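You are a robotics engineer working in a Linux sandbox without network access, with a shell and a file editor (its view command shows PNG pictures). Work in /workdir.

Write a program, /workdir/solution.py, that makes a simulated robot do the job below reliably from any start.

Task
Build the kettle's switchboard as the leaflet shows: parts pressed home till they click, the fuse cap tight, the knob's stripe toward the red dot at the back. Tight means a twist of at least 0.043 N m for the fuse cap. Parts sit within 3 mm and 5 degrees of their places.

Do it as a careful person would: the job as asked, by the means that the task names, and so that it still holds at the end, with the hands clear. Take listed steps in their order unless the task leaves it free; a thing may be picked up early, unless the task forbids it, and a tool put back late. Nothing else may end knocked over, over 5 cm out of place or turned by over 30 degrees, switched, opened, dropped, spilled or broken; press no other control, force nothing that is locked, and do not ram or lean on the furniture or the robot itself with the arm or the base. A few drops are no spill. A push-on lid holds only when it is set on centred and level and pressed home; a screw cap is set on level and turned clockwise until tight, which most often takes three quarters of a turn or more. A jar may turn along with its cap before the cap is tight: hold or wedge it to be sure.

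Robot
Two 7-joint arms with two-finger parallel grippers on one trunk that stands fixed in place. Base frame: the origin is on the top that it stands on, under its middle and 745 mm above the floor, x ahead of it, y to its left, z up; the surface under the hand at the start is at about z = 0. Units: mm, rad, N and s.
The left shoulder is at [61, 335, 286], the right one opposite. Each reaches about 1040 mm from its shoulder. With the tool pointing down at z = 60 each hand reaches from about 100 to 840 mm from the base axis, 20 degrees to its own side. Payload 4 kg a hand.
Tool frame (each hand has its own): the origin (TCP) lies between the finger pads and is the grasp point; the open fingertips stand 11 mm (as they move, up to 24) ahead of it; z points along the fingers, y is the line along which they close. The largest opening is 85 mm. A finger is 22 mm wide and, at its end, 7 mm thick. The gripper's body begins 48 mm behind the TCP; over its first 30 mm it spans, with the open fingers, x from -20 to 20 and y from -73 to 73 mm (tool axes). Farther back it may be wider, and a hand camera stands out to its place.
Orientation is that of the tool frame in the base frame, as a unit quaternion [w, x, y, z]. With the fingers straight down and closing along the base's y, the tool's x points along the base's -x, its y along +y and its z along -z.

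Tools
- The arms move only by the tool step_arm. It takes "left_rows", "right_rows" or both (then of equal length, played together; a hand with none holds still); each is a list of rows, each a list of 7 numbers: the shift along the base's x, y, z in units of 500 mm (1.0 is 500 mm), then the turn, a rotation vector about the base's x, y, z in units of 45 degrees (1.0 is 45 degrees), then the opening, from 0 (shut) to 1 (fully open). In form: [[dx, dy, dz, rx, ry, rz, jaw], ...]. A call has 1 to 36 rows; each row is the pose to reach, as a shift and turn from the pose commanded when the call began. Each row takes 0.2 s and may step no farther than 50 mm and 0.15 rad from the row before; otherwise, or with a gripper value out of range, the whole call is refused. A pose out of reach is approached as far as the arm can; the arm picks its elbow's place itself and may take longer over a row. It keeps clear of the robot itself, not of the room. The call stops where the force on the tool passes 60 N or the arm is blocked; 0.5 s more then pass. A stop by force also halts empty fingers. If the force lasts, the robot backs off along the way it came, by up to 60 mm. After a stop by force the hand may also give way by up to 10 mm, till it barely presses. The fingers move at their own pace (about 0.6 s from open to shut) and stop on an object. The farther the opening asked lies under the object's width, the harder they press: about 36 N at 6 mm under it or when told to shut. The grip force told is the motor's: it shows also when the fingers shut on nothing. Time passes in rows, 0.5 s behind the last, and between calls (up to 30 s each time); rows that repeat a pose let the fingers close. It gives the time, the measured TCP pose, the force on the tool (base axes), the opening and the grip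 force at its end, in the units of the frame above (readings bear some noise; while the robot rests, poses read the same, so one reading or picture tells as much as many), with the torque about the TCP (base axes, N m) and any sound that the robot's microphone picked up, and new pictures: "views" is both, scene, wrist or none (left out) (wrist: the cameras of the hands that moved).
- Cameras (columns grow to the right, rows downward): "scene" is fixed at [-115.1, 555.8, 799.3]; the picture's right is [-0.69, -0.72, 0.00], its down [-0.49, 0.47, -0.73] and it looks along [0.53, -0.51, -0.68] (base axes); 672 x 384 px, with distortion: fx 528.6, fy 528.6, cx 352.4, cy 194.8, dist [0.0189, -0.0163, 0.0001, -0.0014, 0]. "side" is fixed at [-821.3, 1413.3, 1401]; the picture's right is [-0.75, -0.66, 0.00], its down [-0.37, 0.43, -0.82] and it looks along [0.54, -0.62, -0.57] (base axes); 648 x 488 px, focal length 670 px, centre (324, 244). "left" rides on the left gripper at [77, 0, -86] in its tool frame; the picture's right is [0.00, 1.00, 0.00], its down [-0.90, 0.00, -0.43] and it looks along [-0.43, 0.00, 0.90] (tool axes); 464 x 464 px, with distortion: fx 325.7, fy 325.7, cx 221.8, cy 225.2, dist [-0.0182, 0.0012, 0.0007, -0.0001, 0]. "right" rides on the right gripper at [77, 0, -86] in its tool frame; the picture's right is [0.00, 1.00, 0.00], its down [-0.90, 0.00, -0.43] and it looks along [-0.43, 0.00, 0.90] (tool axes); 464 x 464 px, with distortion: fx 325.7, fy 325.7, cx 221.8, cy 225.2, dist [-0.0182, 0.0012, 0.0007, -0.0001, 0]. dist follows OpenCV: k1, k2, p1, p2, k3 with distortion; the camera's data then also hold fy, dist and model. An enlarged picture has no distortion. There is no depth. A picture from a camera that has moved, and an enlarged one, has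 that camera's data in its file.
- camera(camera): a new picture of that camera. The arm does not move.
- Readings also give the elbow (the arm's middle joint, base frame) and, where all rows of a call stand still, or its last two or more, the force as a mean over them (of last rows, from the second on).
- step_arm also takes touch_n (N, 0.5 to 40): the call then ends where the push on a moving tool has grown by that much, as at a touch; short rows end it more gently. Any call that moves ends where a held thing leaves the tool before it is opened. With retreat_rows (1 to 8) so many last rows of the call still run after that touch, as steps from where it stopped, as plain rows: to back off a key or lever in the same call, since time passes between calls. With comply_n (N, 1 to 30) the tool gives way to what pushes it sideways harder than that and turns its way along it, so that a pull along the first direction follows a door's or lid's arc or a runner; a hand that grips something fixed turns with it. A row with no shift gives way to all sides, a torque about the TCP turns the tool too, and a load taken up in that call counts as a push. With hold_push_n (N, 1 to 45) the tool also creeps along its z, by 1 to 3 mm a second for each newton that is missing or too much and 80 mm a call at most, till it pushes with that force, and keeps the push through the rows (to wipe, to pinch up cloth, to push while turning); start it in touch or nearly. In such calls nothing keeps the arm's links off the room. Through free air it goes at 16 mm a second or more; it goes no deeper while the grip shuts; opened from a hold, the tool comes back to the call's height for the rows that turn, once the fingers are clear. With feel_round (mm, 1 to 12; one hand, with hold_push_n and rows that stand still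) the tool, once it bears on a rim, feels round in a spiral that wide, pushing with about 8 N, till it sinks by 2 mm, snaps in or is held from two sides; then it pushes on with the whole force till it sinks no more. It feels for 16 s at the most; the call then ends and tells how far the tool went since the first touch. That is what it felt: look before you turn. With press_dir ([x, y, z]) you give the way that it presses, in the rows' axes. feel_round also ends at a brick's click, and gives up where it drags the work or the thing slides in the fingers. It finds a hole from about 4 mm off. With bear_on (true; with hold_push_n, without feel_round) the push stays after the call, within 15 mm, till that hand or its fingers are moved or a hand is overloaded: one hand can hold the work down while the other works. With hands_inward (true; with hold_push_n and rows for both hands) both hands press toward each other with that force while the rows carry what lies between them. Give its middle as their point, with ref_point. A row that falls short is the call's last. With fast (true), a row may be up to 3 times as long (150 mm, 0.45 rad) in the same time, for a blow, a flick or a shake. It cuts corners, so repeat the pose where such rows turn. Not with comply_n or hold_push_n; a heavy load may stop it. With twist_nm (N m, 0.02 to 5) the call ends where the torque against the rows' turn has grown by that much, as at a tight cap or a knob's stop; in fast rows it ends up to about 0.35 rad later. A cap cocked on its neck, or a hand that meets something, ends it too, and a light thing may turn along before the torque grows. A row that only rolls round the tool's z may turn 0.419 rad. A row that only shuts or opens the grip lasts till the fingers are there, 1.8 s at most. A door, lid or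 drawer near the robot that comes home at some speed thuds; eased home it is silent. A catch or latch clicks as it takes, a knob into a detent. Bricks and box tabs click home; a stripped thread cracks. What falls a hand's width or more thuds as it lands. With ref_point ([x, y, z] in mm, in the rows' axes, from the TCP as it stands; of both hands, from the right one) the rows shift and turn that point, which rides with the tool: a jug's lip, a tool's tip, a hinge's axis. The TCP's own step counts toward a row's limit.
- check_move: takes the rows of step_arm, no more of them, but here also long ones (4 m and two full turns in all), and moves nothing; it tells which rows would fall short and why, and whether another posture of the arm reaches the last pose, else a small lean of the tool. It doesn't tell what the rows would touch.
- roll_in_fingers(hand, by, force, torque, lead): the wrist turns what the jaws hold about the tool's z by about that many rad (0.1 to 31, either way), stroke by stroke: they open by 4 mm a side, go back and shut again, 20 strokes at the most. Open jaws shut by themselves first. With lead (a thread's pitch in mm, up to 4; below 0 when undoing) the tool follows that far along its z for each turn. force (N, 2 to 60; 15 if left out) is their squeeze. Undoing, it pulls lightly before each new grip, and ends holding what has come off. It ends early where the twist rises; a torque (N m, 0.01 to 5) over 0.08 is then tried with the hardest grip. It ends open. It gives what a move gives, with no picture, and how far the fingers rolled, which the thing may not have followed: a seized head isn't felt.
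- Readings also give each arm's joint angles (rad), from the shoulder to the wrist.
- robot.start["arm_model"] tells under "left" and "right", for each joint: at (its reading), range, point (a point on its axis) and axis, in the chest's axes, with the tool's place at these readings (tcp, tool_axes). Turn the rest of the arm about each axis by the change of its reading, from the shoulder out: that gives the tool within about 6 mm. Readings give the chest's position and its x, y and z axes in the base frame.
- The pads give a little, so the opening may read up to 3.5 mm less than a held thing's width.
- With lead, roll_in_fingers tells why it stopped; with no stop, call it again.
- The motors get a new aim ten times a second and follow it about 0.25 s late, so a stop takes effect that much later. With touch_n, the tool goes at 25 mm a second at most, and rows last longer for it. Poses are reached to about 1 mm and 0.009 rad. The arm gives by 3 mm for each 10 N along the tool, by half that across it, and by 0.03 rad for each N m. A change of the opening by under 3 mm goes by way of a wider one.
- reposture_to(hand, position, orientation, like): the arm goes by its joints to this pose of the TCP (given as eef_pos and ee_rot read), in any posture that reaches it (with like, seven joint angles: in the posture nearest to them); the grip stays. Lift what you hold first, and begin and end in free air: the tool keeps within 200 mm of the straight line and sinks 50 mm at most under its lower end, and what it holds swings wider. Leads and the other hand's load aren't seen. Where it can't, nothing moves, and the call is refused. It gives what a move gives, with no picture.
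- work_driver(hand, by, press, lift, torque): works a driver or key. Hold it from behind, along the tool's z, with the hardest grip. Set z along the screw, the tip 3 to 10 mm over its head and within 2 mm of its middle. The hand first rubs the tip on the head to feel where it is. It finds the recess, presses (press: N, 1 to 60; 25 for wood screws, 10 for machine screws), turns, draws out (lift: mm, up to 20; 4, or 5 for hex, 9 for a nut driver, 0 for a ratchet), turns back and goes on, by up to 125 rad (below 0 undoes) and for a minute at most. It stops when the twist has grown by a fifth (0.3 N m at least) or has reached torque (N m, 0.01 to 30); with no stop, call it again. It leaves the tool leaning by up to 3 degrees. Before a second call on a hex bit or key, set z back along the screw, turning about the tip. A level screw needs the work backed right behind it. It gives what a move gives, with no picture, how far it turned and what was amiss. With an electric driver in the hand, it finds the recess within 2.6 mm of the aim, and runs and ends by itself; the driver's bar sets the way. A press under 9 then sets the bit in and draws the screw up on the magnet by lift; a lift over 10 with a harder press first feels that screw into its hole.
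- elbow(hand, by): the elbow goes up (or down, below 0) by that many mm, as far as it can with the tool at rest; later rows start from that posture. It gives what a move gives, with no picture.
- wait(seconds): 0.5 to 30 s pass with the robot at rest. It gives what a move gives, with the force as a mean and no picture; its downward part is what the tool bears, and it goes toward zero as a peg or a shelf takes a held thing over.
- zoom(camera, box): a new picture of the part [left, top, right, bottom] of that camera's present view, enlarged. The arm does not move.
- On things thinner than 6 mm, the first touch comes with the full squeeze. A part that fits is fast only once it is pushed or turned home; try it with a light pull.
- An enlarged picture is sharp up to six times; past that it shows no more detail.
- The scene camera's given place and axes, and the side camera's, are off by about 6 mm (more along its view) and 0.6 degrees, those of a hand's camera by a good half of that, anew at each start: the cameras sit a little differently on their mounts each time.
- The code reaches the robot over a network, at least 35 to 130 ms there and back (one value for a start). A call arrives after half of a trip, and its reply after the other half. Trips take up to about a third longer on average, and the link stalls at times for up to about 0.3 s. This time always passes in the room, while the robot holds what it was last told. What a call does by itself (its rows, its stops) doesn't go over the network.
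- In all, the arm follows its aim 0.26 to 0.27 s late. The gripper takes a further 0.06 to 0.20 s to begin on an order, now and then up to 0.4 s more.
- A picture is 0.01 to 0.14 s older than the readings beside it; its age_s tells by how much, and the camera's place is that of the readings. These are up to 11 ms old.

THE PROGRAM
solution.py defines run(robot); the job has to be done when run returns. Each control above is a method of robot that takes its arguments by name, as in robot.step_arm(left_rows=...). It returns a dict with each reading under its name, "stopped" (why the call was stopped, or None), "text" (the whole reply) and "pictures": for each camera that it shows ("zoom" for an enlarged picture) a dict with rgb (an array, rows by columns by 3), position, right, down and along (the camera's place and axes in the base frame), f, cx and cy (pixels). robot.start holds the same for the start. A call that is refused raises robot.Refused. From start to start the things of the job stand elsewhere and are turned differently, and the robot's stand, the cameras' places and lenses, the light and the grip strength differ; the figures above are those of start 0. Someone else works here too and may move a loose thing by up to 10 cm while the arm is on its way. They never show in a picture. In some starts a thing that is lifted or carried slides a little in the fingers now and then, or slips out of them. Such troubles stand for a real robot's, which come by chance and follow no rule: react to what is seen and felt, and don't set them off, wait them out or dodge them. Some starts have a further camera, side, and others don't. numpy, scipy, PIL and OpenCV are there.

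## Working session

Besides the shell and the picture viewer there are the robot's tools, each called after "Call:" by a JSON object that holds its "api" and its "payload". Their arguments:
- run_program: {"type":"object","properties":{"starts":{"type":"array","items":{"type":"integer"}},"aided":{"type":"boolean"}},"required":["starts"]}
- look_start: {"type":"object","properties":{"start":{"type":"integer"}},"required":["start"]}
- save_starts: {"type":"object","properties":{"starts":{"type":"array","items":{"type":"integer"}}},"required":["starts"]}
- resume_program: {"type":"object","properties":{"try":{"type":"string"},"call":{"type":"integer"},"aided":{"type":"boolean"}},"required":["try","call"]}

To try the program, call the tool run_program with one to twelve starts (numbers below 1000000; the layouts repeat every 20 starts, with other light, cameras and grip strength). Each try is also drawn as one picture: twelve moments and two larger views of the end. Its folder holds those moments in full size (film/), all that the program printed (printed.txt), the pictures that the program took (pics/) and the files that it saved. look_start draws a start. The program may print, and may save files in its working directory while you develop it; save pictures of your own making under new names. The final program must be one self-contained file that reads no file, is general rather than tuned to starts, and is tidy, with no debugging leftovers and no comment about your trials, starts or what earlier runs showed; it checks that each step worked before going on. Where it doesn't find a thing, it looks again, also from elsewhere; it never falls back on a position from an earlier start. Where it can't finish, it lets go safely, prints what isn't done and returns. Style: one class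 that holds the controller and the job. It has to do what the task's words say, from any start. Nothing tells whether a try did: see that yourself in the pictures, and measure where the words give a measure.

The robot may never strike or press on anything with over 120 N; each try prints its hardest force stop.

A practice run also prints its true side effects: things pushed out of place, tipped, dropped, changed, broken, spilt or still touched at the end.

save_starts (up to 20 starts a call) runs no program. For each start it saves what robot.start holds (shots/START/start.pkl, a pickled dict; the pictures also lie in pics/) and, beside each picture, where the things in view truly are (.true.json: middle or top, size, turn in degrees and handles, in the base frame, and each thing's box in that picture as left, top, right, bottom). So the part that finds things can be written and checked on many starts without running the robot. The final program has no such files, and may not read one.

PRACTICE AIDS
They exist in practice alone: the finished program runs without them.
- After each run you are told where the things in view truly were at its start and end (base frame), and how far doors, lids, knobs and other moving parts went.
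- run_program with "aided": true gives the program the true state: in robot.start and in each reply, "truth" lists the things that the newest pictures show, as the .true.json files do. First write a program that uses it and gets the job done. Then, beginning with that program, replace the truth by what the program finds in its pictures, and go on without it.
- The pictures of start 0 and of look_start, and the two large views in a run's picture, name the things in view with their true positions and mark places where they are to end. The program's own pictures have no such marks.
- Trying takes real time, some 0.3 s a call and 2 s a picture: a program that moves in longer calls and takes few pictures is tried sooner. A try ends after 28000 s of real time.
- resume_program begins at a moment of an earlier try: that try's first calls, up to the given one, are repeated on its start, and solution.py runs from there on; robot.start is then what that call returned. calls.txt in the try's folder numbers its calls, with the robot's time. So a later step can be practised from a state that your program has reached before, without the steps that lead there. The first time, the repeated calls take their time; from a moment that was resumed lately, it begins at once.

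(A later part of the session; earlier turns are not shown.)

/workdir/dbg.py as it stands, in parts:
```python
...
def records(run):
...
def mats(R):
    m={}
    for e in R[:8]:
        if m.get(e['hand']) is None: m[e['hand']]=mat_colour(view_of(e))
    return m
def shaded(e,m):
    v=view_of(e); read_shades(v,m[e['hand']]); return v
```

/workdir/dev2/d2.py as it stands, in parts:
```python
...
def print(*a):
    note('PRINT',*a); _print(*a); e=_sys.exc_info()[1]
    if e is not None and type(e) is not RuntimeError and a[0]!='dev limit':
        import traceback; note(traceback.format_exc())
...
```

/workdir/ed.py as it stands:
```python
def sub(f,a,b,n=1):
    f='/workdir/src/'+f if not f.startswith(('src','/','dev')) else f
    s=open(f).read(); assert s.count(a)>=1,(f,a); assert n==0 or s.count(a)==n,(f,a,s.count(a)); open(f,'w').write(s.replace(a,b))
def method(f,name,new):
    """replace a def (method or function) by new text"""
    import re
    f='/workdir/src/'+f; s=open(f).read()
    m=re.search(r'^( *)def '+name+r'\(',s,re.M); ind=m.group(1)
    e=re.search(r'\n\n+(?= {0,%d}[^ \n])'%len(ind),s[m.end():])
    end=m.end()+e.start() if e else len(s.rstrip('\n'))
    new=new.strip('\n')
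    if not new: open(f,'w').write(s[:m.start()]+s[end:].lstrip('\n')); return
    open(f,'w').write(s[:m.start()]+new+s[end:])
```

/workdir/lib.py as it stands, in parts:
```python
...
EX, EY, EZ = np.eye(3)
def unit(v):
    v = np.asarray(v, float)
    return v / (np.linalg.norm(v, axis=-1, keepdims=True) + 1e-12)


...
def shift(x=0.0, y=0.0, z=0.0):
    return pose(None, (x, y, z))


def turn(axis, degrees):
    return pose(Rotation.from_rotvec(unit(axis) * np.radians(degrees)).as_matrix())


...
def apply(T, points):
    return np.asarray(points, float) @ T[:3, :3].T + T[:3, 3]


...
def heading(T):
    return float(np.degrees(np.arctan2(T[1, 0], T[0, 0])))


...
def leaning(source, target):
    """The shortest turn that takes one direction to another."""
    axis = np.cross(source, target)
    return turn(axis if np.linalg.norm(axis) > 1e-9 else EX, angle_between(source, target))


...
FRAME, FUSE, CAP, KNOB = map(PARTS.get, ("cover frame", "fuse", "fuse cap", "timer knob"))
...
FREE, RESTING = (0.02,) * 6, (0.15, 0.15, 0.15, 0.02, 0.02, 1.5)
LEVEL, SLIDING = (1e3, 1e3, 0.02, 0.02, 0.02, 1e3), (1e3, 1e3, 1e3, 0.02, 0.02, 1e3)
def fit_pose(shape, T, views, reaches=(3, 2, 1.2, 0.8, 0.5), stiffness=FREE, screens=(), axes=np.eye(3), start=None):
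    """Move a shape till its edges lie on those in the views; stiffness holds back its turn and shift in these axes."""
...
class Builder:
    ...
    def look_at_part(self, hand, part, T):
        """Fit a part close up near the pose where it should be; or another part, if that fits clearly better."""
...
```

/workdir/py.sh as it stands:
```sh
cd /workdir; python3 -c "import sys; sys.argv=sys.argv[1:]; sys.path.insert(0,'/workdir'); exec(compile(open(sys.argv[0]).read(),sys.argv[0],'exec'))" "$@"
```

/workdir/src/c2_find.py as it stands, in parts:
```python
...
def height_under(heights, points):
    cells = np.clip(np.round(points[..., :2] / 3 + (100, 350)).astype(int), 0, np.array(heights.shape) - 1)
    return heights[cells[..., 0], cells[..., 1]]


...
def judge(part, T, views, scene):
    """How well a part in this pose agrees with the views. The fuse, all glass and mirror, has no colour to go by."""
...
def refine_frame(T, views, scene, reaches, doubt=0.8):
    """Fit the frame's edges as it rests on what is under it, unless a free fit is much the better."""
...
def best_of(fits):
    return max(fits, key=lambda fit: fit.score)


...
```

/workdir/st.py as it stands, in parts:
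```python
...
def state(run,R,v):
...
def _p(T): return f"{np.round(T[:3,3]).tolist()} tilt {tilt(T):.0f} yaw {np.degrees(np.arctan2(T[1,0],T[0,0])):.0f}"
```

View /tmp/v.png

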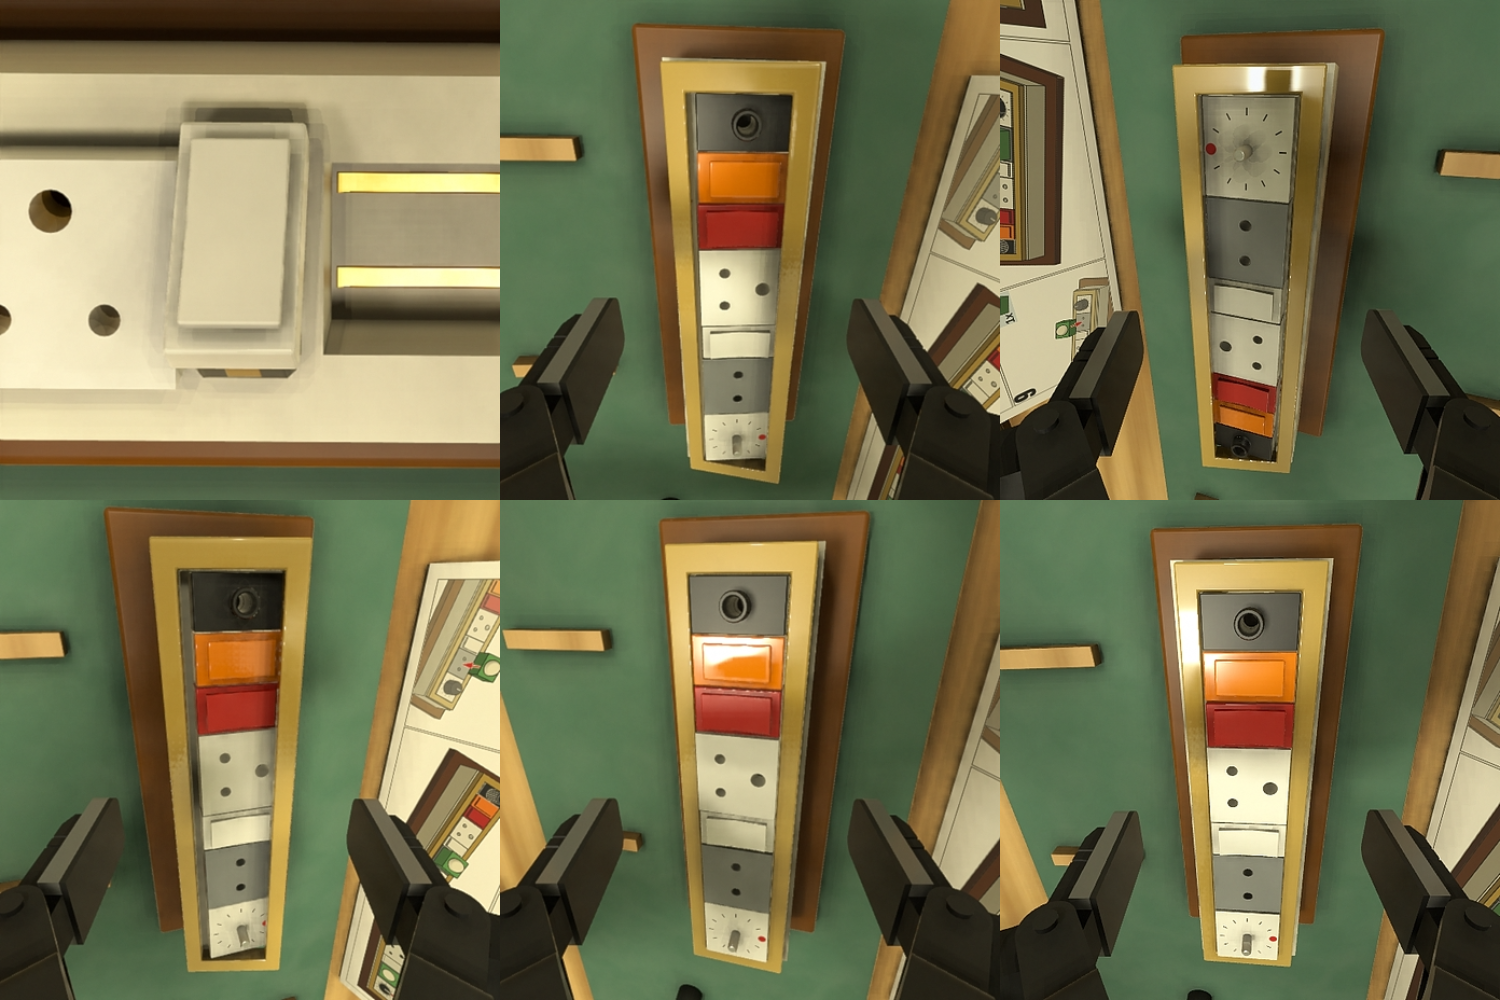

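```bash
cd /workdir && sed -n '/^def seen_edges/,$p' src/c1_pictures.py | head -135; grep -n "^LEVEL\|RESTING" src/c1*.py src/a*.py; cat st.py | head -30
```

```text
def seen_edges(shape, T, view, screens=()):
    index, plain = facing_edges(shape, apply(inverse(T), view.T[:3, 3]))
    keep = in_sight(view, apply(T, shape.points[index]), screens)
    return index[keep], plain[keep]


def match_edges(shape, T, view, index, reach):
    """Look across each predicted edge, up to reach mm, for the likeliest edge in the picture."""
    world = apply(T, shape.points[index])
    pixels, depth = project(view, world)
    along = project(view, world + 0.1 * shape.tangents[index] @ T[:3, :3].T)[0] - pixels
    scale = view.f / np.median(depth)
    weight = shape.length[index] * np.minimum(1, np.linalg.norm(along, axis=1) / (0.1 * scale))
    along = unit(along)
    across = along[:, ::-1] * (-1, 1)
    span = int(np.ceil(reach * scale)) + 2
    steps = np.arange(-span - 1, span + 2)
    grid = (pixels[:, None, None] + steps[:, None, None] * across[:, None, None]
            + np.array([-1.5, 0, 1.5])[:, None] * along[:, None, None])
    tone = sample(view.tone, grid)
    profile = tone.mean(2)
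    slope = np.linalg.norm(profile[:, 2:] - profile[:, :-2], axis=2) / 2
    drift = np.linalg.norm(tone[:, 1:-1, 2] - tone[:, 1:-1, 0], axis=2) / 3
    inner = slope[:, 1:-1]
    peak = (inner >= slope[:, :-2]) & (inner > slope[:, 2:]) & (drift[:, 1:-1] < 0.7 * inner)
    contrast = inner ** 2 * 64 / (profile[:, 2:-2].mean(2) + 6)
    strength = peak * contrast / (contrast + 25)
    best = (strength * np.exp(-0.5 * (steps[2:-2] / (0.6 * span)) ** 2)).argmax(1)
    rows = np.arange(len(best))
    before, at, after = (slope[rows, best + k] for k in range(3))
    offset = steps[2:-2][best] + np.clip(0.5 * (before - after) / np.minimum(before - 2 * at + after, -1e-6), -0.5, 0.5)
    return SimpleNamespace(world=world, pixels=pixels, across=across, offset=offset, depth=depth, scale=scale,
                           strength=strength[rows, best], weight=weight, index=index)


FREE, RESTING = (0.02,) * 6, (0.15, 0.15, 0.15, 0.02, 0.02, 1.5)
LEVEL, SLIDING = (1e3, 1e3, 0.02, 0.02, 0.02, 1e3), (1e3, 1e3, 1e3, 0.02, 0.02, 1e3)


def fit_pose(shape, T, views, reaches=(3, 2, 1.2, 0.8, 0.5), stiffness=FREE, screens=(), axes=np.eye(3), start=None):
    """Move a shape till its edges lie on those in the views; stiffness holds back its turn and shift in these axes."""
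    start = T if start is None else start
    spring = np.kron(np.eye(2), axes) * np.array(stiffness, float) * (20, 20, 20, 1, 1, 1)
    spring = spring @ spring.T
    for reach in reaches:
        middle = apply(T, shape.middle)
        slopes, errors, weights = [], [], []
        for view in views:
            index, plain = seen_edges(shape, T, view, screens)
            if len(index) > 2:
                m = match_edges(shape, T, view, index, reach)
                slant = ((m.pixels - view.centre) * m.across).sum(1) / view.f
                push = np.c_[m.across, -slant] @ view.T[:3, :3].T
                slopes.append(np.c_[np.cross(m.world - middle, push), push])
                errors.append(m.offset * m.depth / view.f)
                weights.append(m.strength * m.weight * np.sqrt(plain) * min(1, m.scale / 4))
        if not slopes:
            break
        J, error, weight = np.vstack(slopes), np.concatenate(errors), np.concatenate(weights)
        gone = np.r_[rotvec(T[:3, :3] @ start[:3, :3].T), middle - apply(start, shape.middle)]
        step = np.zeros(6)
        for width in (0.6, 0.4, 0.25, 0.2):
            w = weight / (1 + ((error - J @ step) / (width * reach)) ** 2) ** 2
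            step = np.linalg.solve(J.T @ (J * w[:, None]) + spring + np.diag((40, 40, 40, 0.1, 0.1, 0.1)),
                                   J.T @ (w * error) - spring @ gone)
        T = about(middle, twist(step)) @ T
    return T


def edge_support(shape, T, views, tolerance=0.35, screens=(), upright=1.0):
    """The share of the predicted edges that the views confirm, and their length; upright weighs the upright ones."""
    found = total = 0.0
    for view in views:
        index, plain = seen_edges(shape, T, view, screens)
        if len(index) > 2:
            m = match_edges(shape, T, view, index, tolerance)
            weight = m.weight * plain * (m.across ** 2 @ (upright, 1))
            found += (weight * m.strength * np.exp(-0.5 * (m.offset / max(tolerance * m.scale, 0.8)) ** 2)).sum()
            total += weight.sum()
    return found / (total + 1e-6), total


def best_fit(shape, guesses, views, reaches, stiffness=FREE, screens=()):
    """Of the fits from several guesses the one that the views confirm best, and how well."""
    fits = [fit_pose(shape, T, views, reaches[:3], stiffness, screens) for T in guesses]
    T = max(fits, key=lambda T: edge_support(shape, T, views, reaches[2], screens)[0])
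    T = fit_pose(shape, T, views, reaches[2:], stiffness, screens)
    return T, edge_support(shape, T, views, reaches[-1], screens)[0]


def around(T, step):
    return [shift(step * i, step * k) @ T for i, k in ((0, 0), (1, 1), (1, -1), (-1, 1), (-1, -1))]


def calibrate(views, mounts, case):
    """The cameras' mounts and the pose of the case that agree with all these views of it."""
    seen = []
    for view in views:
        T, support = best_fit(CASE, around(case, 5), [view], (8, 5, 3, 2, 1.2, 0.8, 0.6), (8, 8, 0.1, 0.02, 0.02, 0.1))
        index, plain = seen_edges(CASE, T, view)
        if support > 0.3 and len(index) > 100:
            seen.append((view, match_edges(CASE, T, view, index, 0.6), np.sqrt(plain)))

    def unpack(p):
        return ({hand: mounts[hand] @ twist(p[6 * i:6 * i + 6] / (100, 100, 100, 1, 1, 1))
                 for i, hand in enumerate(HANDS)},
                case @ shift(*p[12:14]) @ turn(EZ, p[14]))

    def errors(p):
        new_mounts, new_case = unpack(p)
        parts = [0.02 * p]
        for view, m, plain in seen:
            moved = SimpleNamespace(T=view.tool @ new_mounts[view.hand], f=view.f, centre=view.centre)
            miss = ((project(moved, apply(new_case, CASE.points[m.index]))[0] - m.pixels) * m.across).sum(1) - m.offset
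            parts.append(miss / m.scale * plain * np.sqrt(m.strength * m.weight / 3))
        return np.concatenate(parts)

    rough = least_squares(errors, np.zeros(15)).x
    return *unpack(least_squares(errors, rough, loss="soft_l1", f_scale=0.2).x), [view.hand for view, _, _ in seen]
src/c1_pictures.py:108:FREE, RESTING = (0.02,) * 6, (0.15, 0.15, 0.15, 0.02, 0.02, 1.5)
src/c1_pictures.py:109:LEVEL, SLIDING = (1e3, 1e3, 0.02, 0.02, 0.02, 1e3), (1e3, 1e3, 1e3, 0.02, 0.02, 1e3)
from dbg import *
import lib,re
def state(run,R,v):
    s=int(run.split('start')[1]); st=pickle.load(open(f'/workdir/shots/{s%20}/start.pkl','rb'))
    b=Builder(SimpleNamespace(start=st,Refused=ValueError))
    l=[x for x in open(f'/workdir/runs/{run}/log.txt') if x.startswith('>> survey')][0]
    P=[shift(*eval(a))@turn(EZ,float(y)) for a,y in re.findall(r'(\[.*?\]) tilt \S+ yaw (\S+)',l)]
    e=R[v]; b.board,b.leaflet=P[0],P[2]; b.case=e['case']; b.loose=dict(e['loose']); b.built=list(e['built'])
    b.reply=dict(st)
    for h in HANDS: put(b,h,PARKED[h])
    return b
def put(b,h,T,q=None):
    q=best_postures(b.arms[h],T)[0][0] if q is None else solve_joints(b.arms[h],T[None],np.array(q)[None],0)[0][0]
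    x,y,z,w=Rotation.from_matrix(T[:3,:3]).as_quat()
    b.reply.update({h+'_eef_pos':T[:3,3].tolist(),h+'_ee_rot':[w,x,y,z],h+'_joint angles':q.tolist()}); b.aim[h]=T
def _p(T): return f"{np.round(T[:3,3]).tolist()} tilt {tilt(T):.0f} yaw {np.degrees(np.arctan2(T[1,0],T[0,0])):.0f}"
```

```bash
cd /workdir && cat > /tmp/e6.py <<'EOF'
from ed import *
method('c2_find.py','lay_frame','''def frame_soles():
    """The frame's underside: whole, and as it bears when it is around the modules or one of its bars is on them."""
    sole = FRAME.shape.points[FRAME.shape.points[:, 2] < 0.1]
    x, y, _ = sole.T
    rim = (np.abs(x) > 122) | (np.abs(y) > 29)
    return [sole, *(sole[rim | bar] for bar in (False, x > 112, x < -112, y > 20, y < -20))]


def lay_frame(T, heights, sole):
    """The pose in which the frame, laid down at T, comes to rest with this sole on what is under it."""
    flat = shift(*T[:2, 3]) @ turn(EZ, heading(T))
    under = height_under(heights, apply(flat, sole))
    z, along, across = linprog((1, 0, 0), -np.c_[np.ones(len(sole)), sole[:, :2]], -under, bounds=(None, None)).x
    return shift(z=z) @ flat @ leaning(EZ, unit((-along, -across, 1)))
''')
method('c2_find.py','refine_frame','''def refine_frame(T, views, scene, reaches, doubt=0.8):
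    """Fit the frame's edges as it rests on what is under it, unless a free fit is much the better."""
    rests, fits = [], []
    for sole in frame_soles():
        rest = lay_frame(T, scene.heights, sole)
        if not any(np.allclose(rest, other, atol=0.01) for other in rests):
            rests.append(rest)
            rest = lay_frame(fit_pose(FRAME.shape, rest, views, reaches[:3], LEVEL, scene.screens), scene.heights, sole)
            fits.append(judge(FRAME, fit_pose(FRAME.shape, rest, views, reaches[2:], LEVEL, scene.screens), views, scene))
    laid = best_of(fits)
    free = best_of(judge(FRAME, fit_pose(FRAME.shape, guess, views, reaches, RESTING, scene.screens), views, scene)
                   for guess in (T, laid.T))
    return laid if laid.score > doubt * free.score else free
''')
EOF
sh py.sh /tmp/e6.py; cat > /tmp/f1.py <<'EOF'
from st import *
from st import _p
run='041_start2'; R=records(run); m=mats(R)
for i,e in enumerate(R):
    if 304<=e['n']<=445 and e['who']=='look_at_part':
        b=state(run,R,i); v=shaded(e,m); t=[t for t in e['truth'] if t['name']=='cover frame'][0]
        b.look=lambda *a,**k: v; t0=time.process_time()
        f=b.look_at_part(e['hand'],FRAME,e['loose']['cover frame'])
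        print(e['n'],f"sup {f.support:.2f} col {f.colour:.2f}",_p(f.T),'| true',t['tilt'],t['yaw'],t['foot_top_z'],[v for k,v in t.items() if k.startswith(('mid','pos','cen','xyz'))],'case',_p(b.case),round(time.process_time()-t0,1))
print(t)
EOF
sh py.sh /tmp/f1.py
```

```text
312 sup 0.72 col 0.76 [380.0, -110.0, 65.0] tilt 12 yaw -90 | true 12 -89.0 [59.0, 81.0] [[379.0, -110.0, 70.0]] case [380.0, -110.0, 59.0] tilt 0 yaw -90 0.4
315 sup 0.63 col 0.70 [380.0, -110.0, 65.0] tilt 12 yaw -89 | true 12 -89.0 [59.0, 81.0] [[379.0, -110.0, 70.0]] case [380.0, -110.0, 59.0] tilt 0 yaw -90 0.3
317 sup 0.71 col 0.66 [380.0, -111.0, 65.0] tilt 12 yaw -89 | true 12 -89.0 [59.0, 81.0] [[379.0, -110.0, 70.0]] case [380.0, -110.0, 59.0] tilt 0 yaw -90 0.3
332 sup 0.62 col 0.90 [369.0, -110.0, 64.0] tilt 12 yaw -90 | true 13 -90.0 [59.0, 81.0] [[368.0, -109.0, 70.0]] case [380.0, -110.0, 59.0] tilt 0 yaw -90 0.2
345 sup 0.57 col 0.69 [387.0, -110.0, 65.0] tilt 3 yaw -91 | true 0 -91.0 [60.0, 69.0] [[386.0, -108.0, 65.0]] case [380.0, -110.0, 59.0] tilt 0 yaw -90 0.3
358 sup 0.68 col 0.58 [386.0, -109.0, 67.0] tilt 15 yaw -91 | true 0 -91.0 [59.0, 68.0] [[386.0, -109.0, 64.0]] case [380.0, -110.0, 59.0] tilt 0 yaw -90 0.3
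372 sup 0.63 col 0.57 [382.0, -120.0, 64.0] tilt 3 yaw -92 | true 0 -92.0 [59.0, 68.0] [[382.0, -109.0, 64.0]] case [380.0, -110.0, 59.0] tilt 0 yaw -90 0.3
374 sup 0.54 col 0.49 [382.0, -119.0, 64.0] tilt 3 yaw -92 | true 0 -92.0 [59.0, 68.0] [[382.0, -109.0, 64.0]] case [380.0, -110.0, 59.0] tilt 0 yaw -90 0.7
409 sup 0.67 col 0.82 [383.0, -111.0, 65.0] tilt 3 yaw -92 | true 0 -92.0 [59.0, 68.0] [[382.0, -109.0, 64.0]] case [380.0, -110.0, 59.0] tilt 0 yaw -90 0.3
430 sup 0.68 col 0.64 [372.0, -110.0, 64.0] tilt 11 yaw -90 | true 0 -90.0 [60.0, 69.0] [[371.0, -109.0, 65.0]] case [380.0, -110.0, 59.0] tilt 0 yaw -90 0.3
442 sup 0.58 col 0.56 [391.0, -110.0, 67.0] tilt 5 yaw -86 | true 0 -88.0 [60.0, 69.0] [[388.0, -109.0, 65.0]] case [380.0, -110.0, 59.0] tilt 0 yaw -90 0.6
{'name': 'cover frame', 'centre': [388.0, -109.0, 65.0], 'size': [246.0, 60.0, 9.0], 'yaw': -88.0, 'tilt': 0, 'foot_top_z': [60.0, 69.0]}
```

```bash
cd /workdir && ls && wc -l src/* && diff -r src keep/src_039; cat final.sh build2.sh
```

```text
build2.sh
build_dev.sh
dbg.py
dev
dev2
ed.py
final.sh
keep
kin.py
lg.sh
lgs.py
lib.py
log.txt
meas.py
mock.py
mont.py
pics
plot_layouts.py
py.sh
runs
shots
sm.sh
solution.py
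src
st.py
start0
truth.py
   201 src/a_geom.py
   127 src/b_things.py
   191 src/c1_pictures.py
   462 src/c2_find.py
   248 src/d_arm.py
    89 src/e_grasps.py
   268 src/y1_control.py
   208 src/y2_search.py
   118 src/y3_plan.py
   363 src/y4_job.py
  2275 total
diff -r src/c2_find.py keep/src_039/c2_find.py
267,277c267,269
< def frame_soles():
<     """The frame's underside: whole, and as it bears when it is around the modules or one of its bars is on them."""
<     sole = FRAME.shape.points[FRAME.shape.points[:, 2] < 0.1]
<     x, y, _ = sole.T
<     rim = (np.abs(x) > 122) | (np.abs(y) > 29)
<     return [sole, *(sole[rim | bar] for bar in (False, x > 112, x < -112, y > 20, y < -20))]
< 
< 
< def lay_frame(T, heights, sole):
<     """The pose in which the frame, laid down at T, comes to rest with this sole on what is under it."""
<     flat = shift(*T[:2, 3]) @ turn(EZ, heading(T))
---
> def lay_frame(T, heights):
>     """The pose in which the frame, laid down at T, comes to rest on what is under it."""
>     flat, sole = shift(*T[:2, 3]) @ turn(EZ, heading(T)), FRAME.shape.points[FRAME.shape.points[:, 2] < 0.1]
285,292c277,279
<     rests, fits = [], []
<     for sole in frame_soles():
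<         rest = lay_frame(T, scene.heights, sole)
<         if not any(np.allclose(rest, other, atol=0.01) for other in rests):
<             rests.append(rest)
<             rest = lay_frame(fit_pose(FRAME.shape, rest, views, reaches[:3], LEVEL, scene.screens), scene.heights, sole)
<             fits.append(judge(FRAME, fit_pose(FRAME.shape, rest, views, reaches[2:], LEVEL, scene.screens), views, scene))
<     laid = best_of(fits)
---
>     laid = fit_pose(FRAME.shape, lay_frame(T, scene.heights), views, reaches[:3], LEVEL, scene.screens)
>     laid = fit_pose(FRAME.shape, lay_frame(laid, scene.heights), views, reaches[2:], LEVEL, scene.screens)
>     laid = judge(FRAME, laid, views, scene)
cd /workdir; (for f in src/[a-x]*.py; do cat $f; printf '\n\n'; done; cat src/y*.py) > solution.py; python3 -c "import ast;ast.parse(open('solution.py').read())"
cd /workdir; (for f in src/[a-x]*.py; do cat $f; printf '\n\n'; done; cat src/y*.py; cat dev2/log.py; for n in "$@"; do cat dev2/$n.py; done) > solution.py; python3 -c "import ast;ast.parse(open('solution.py').read())"
```

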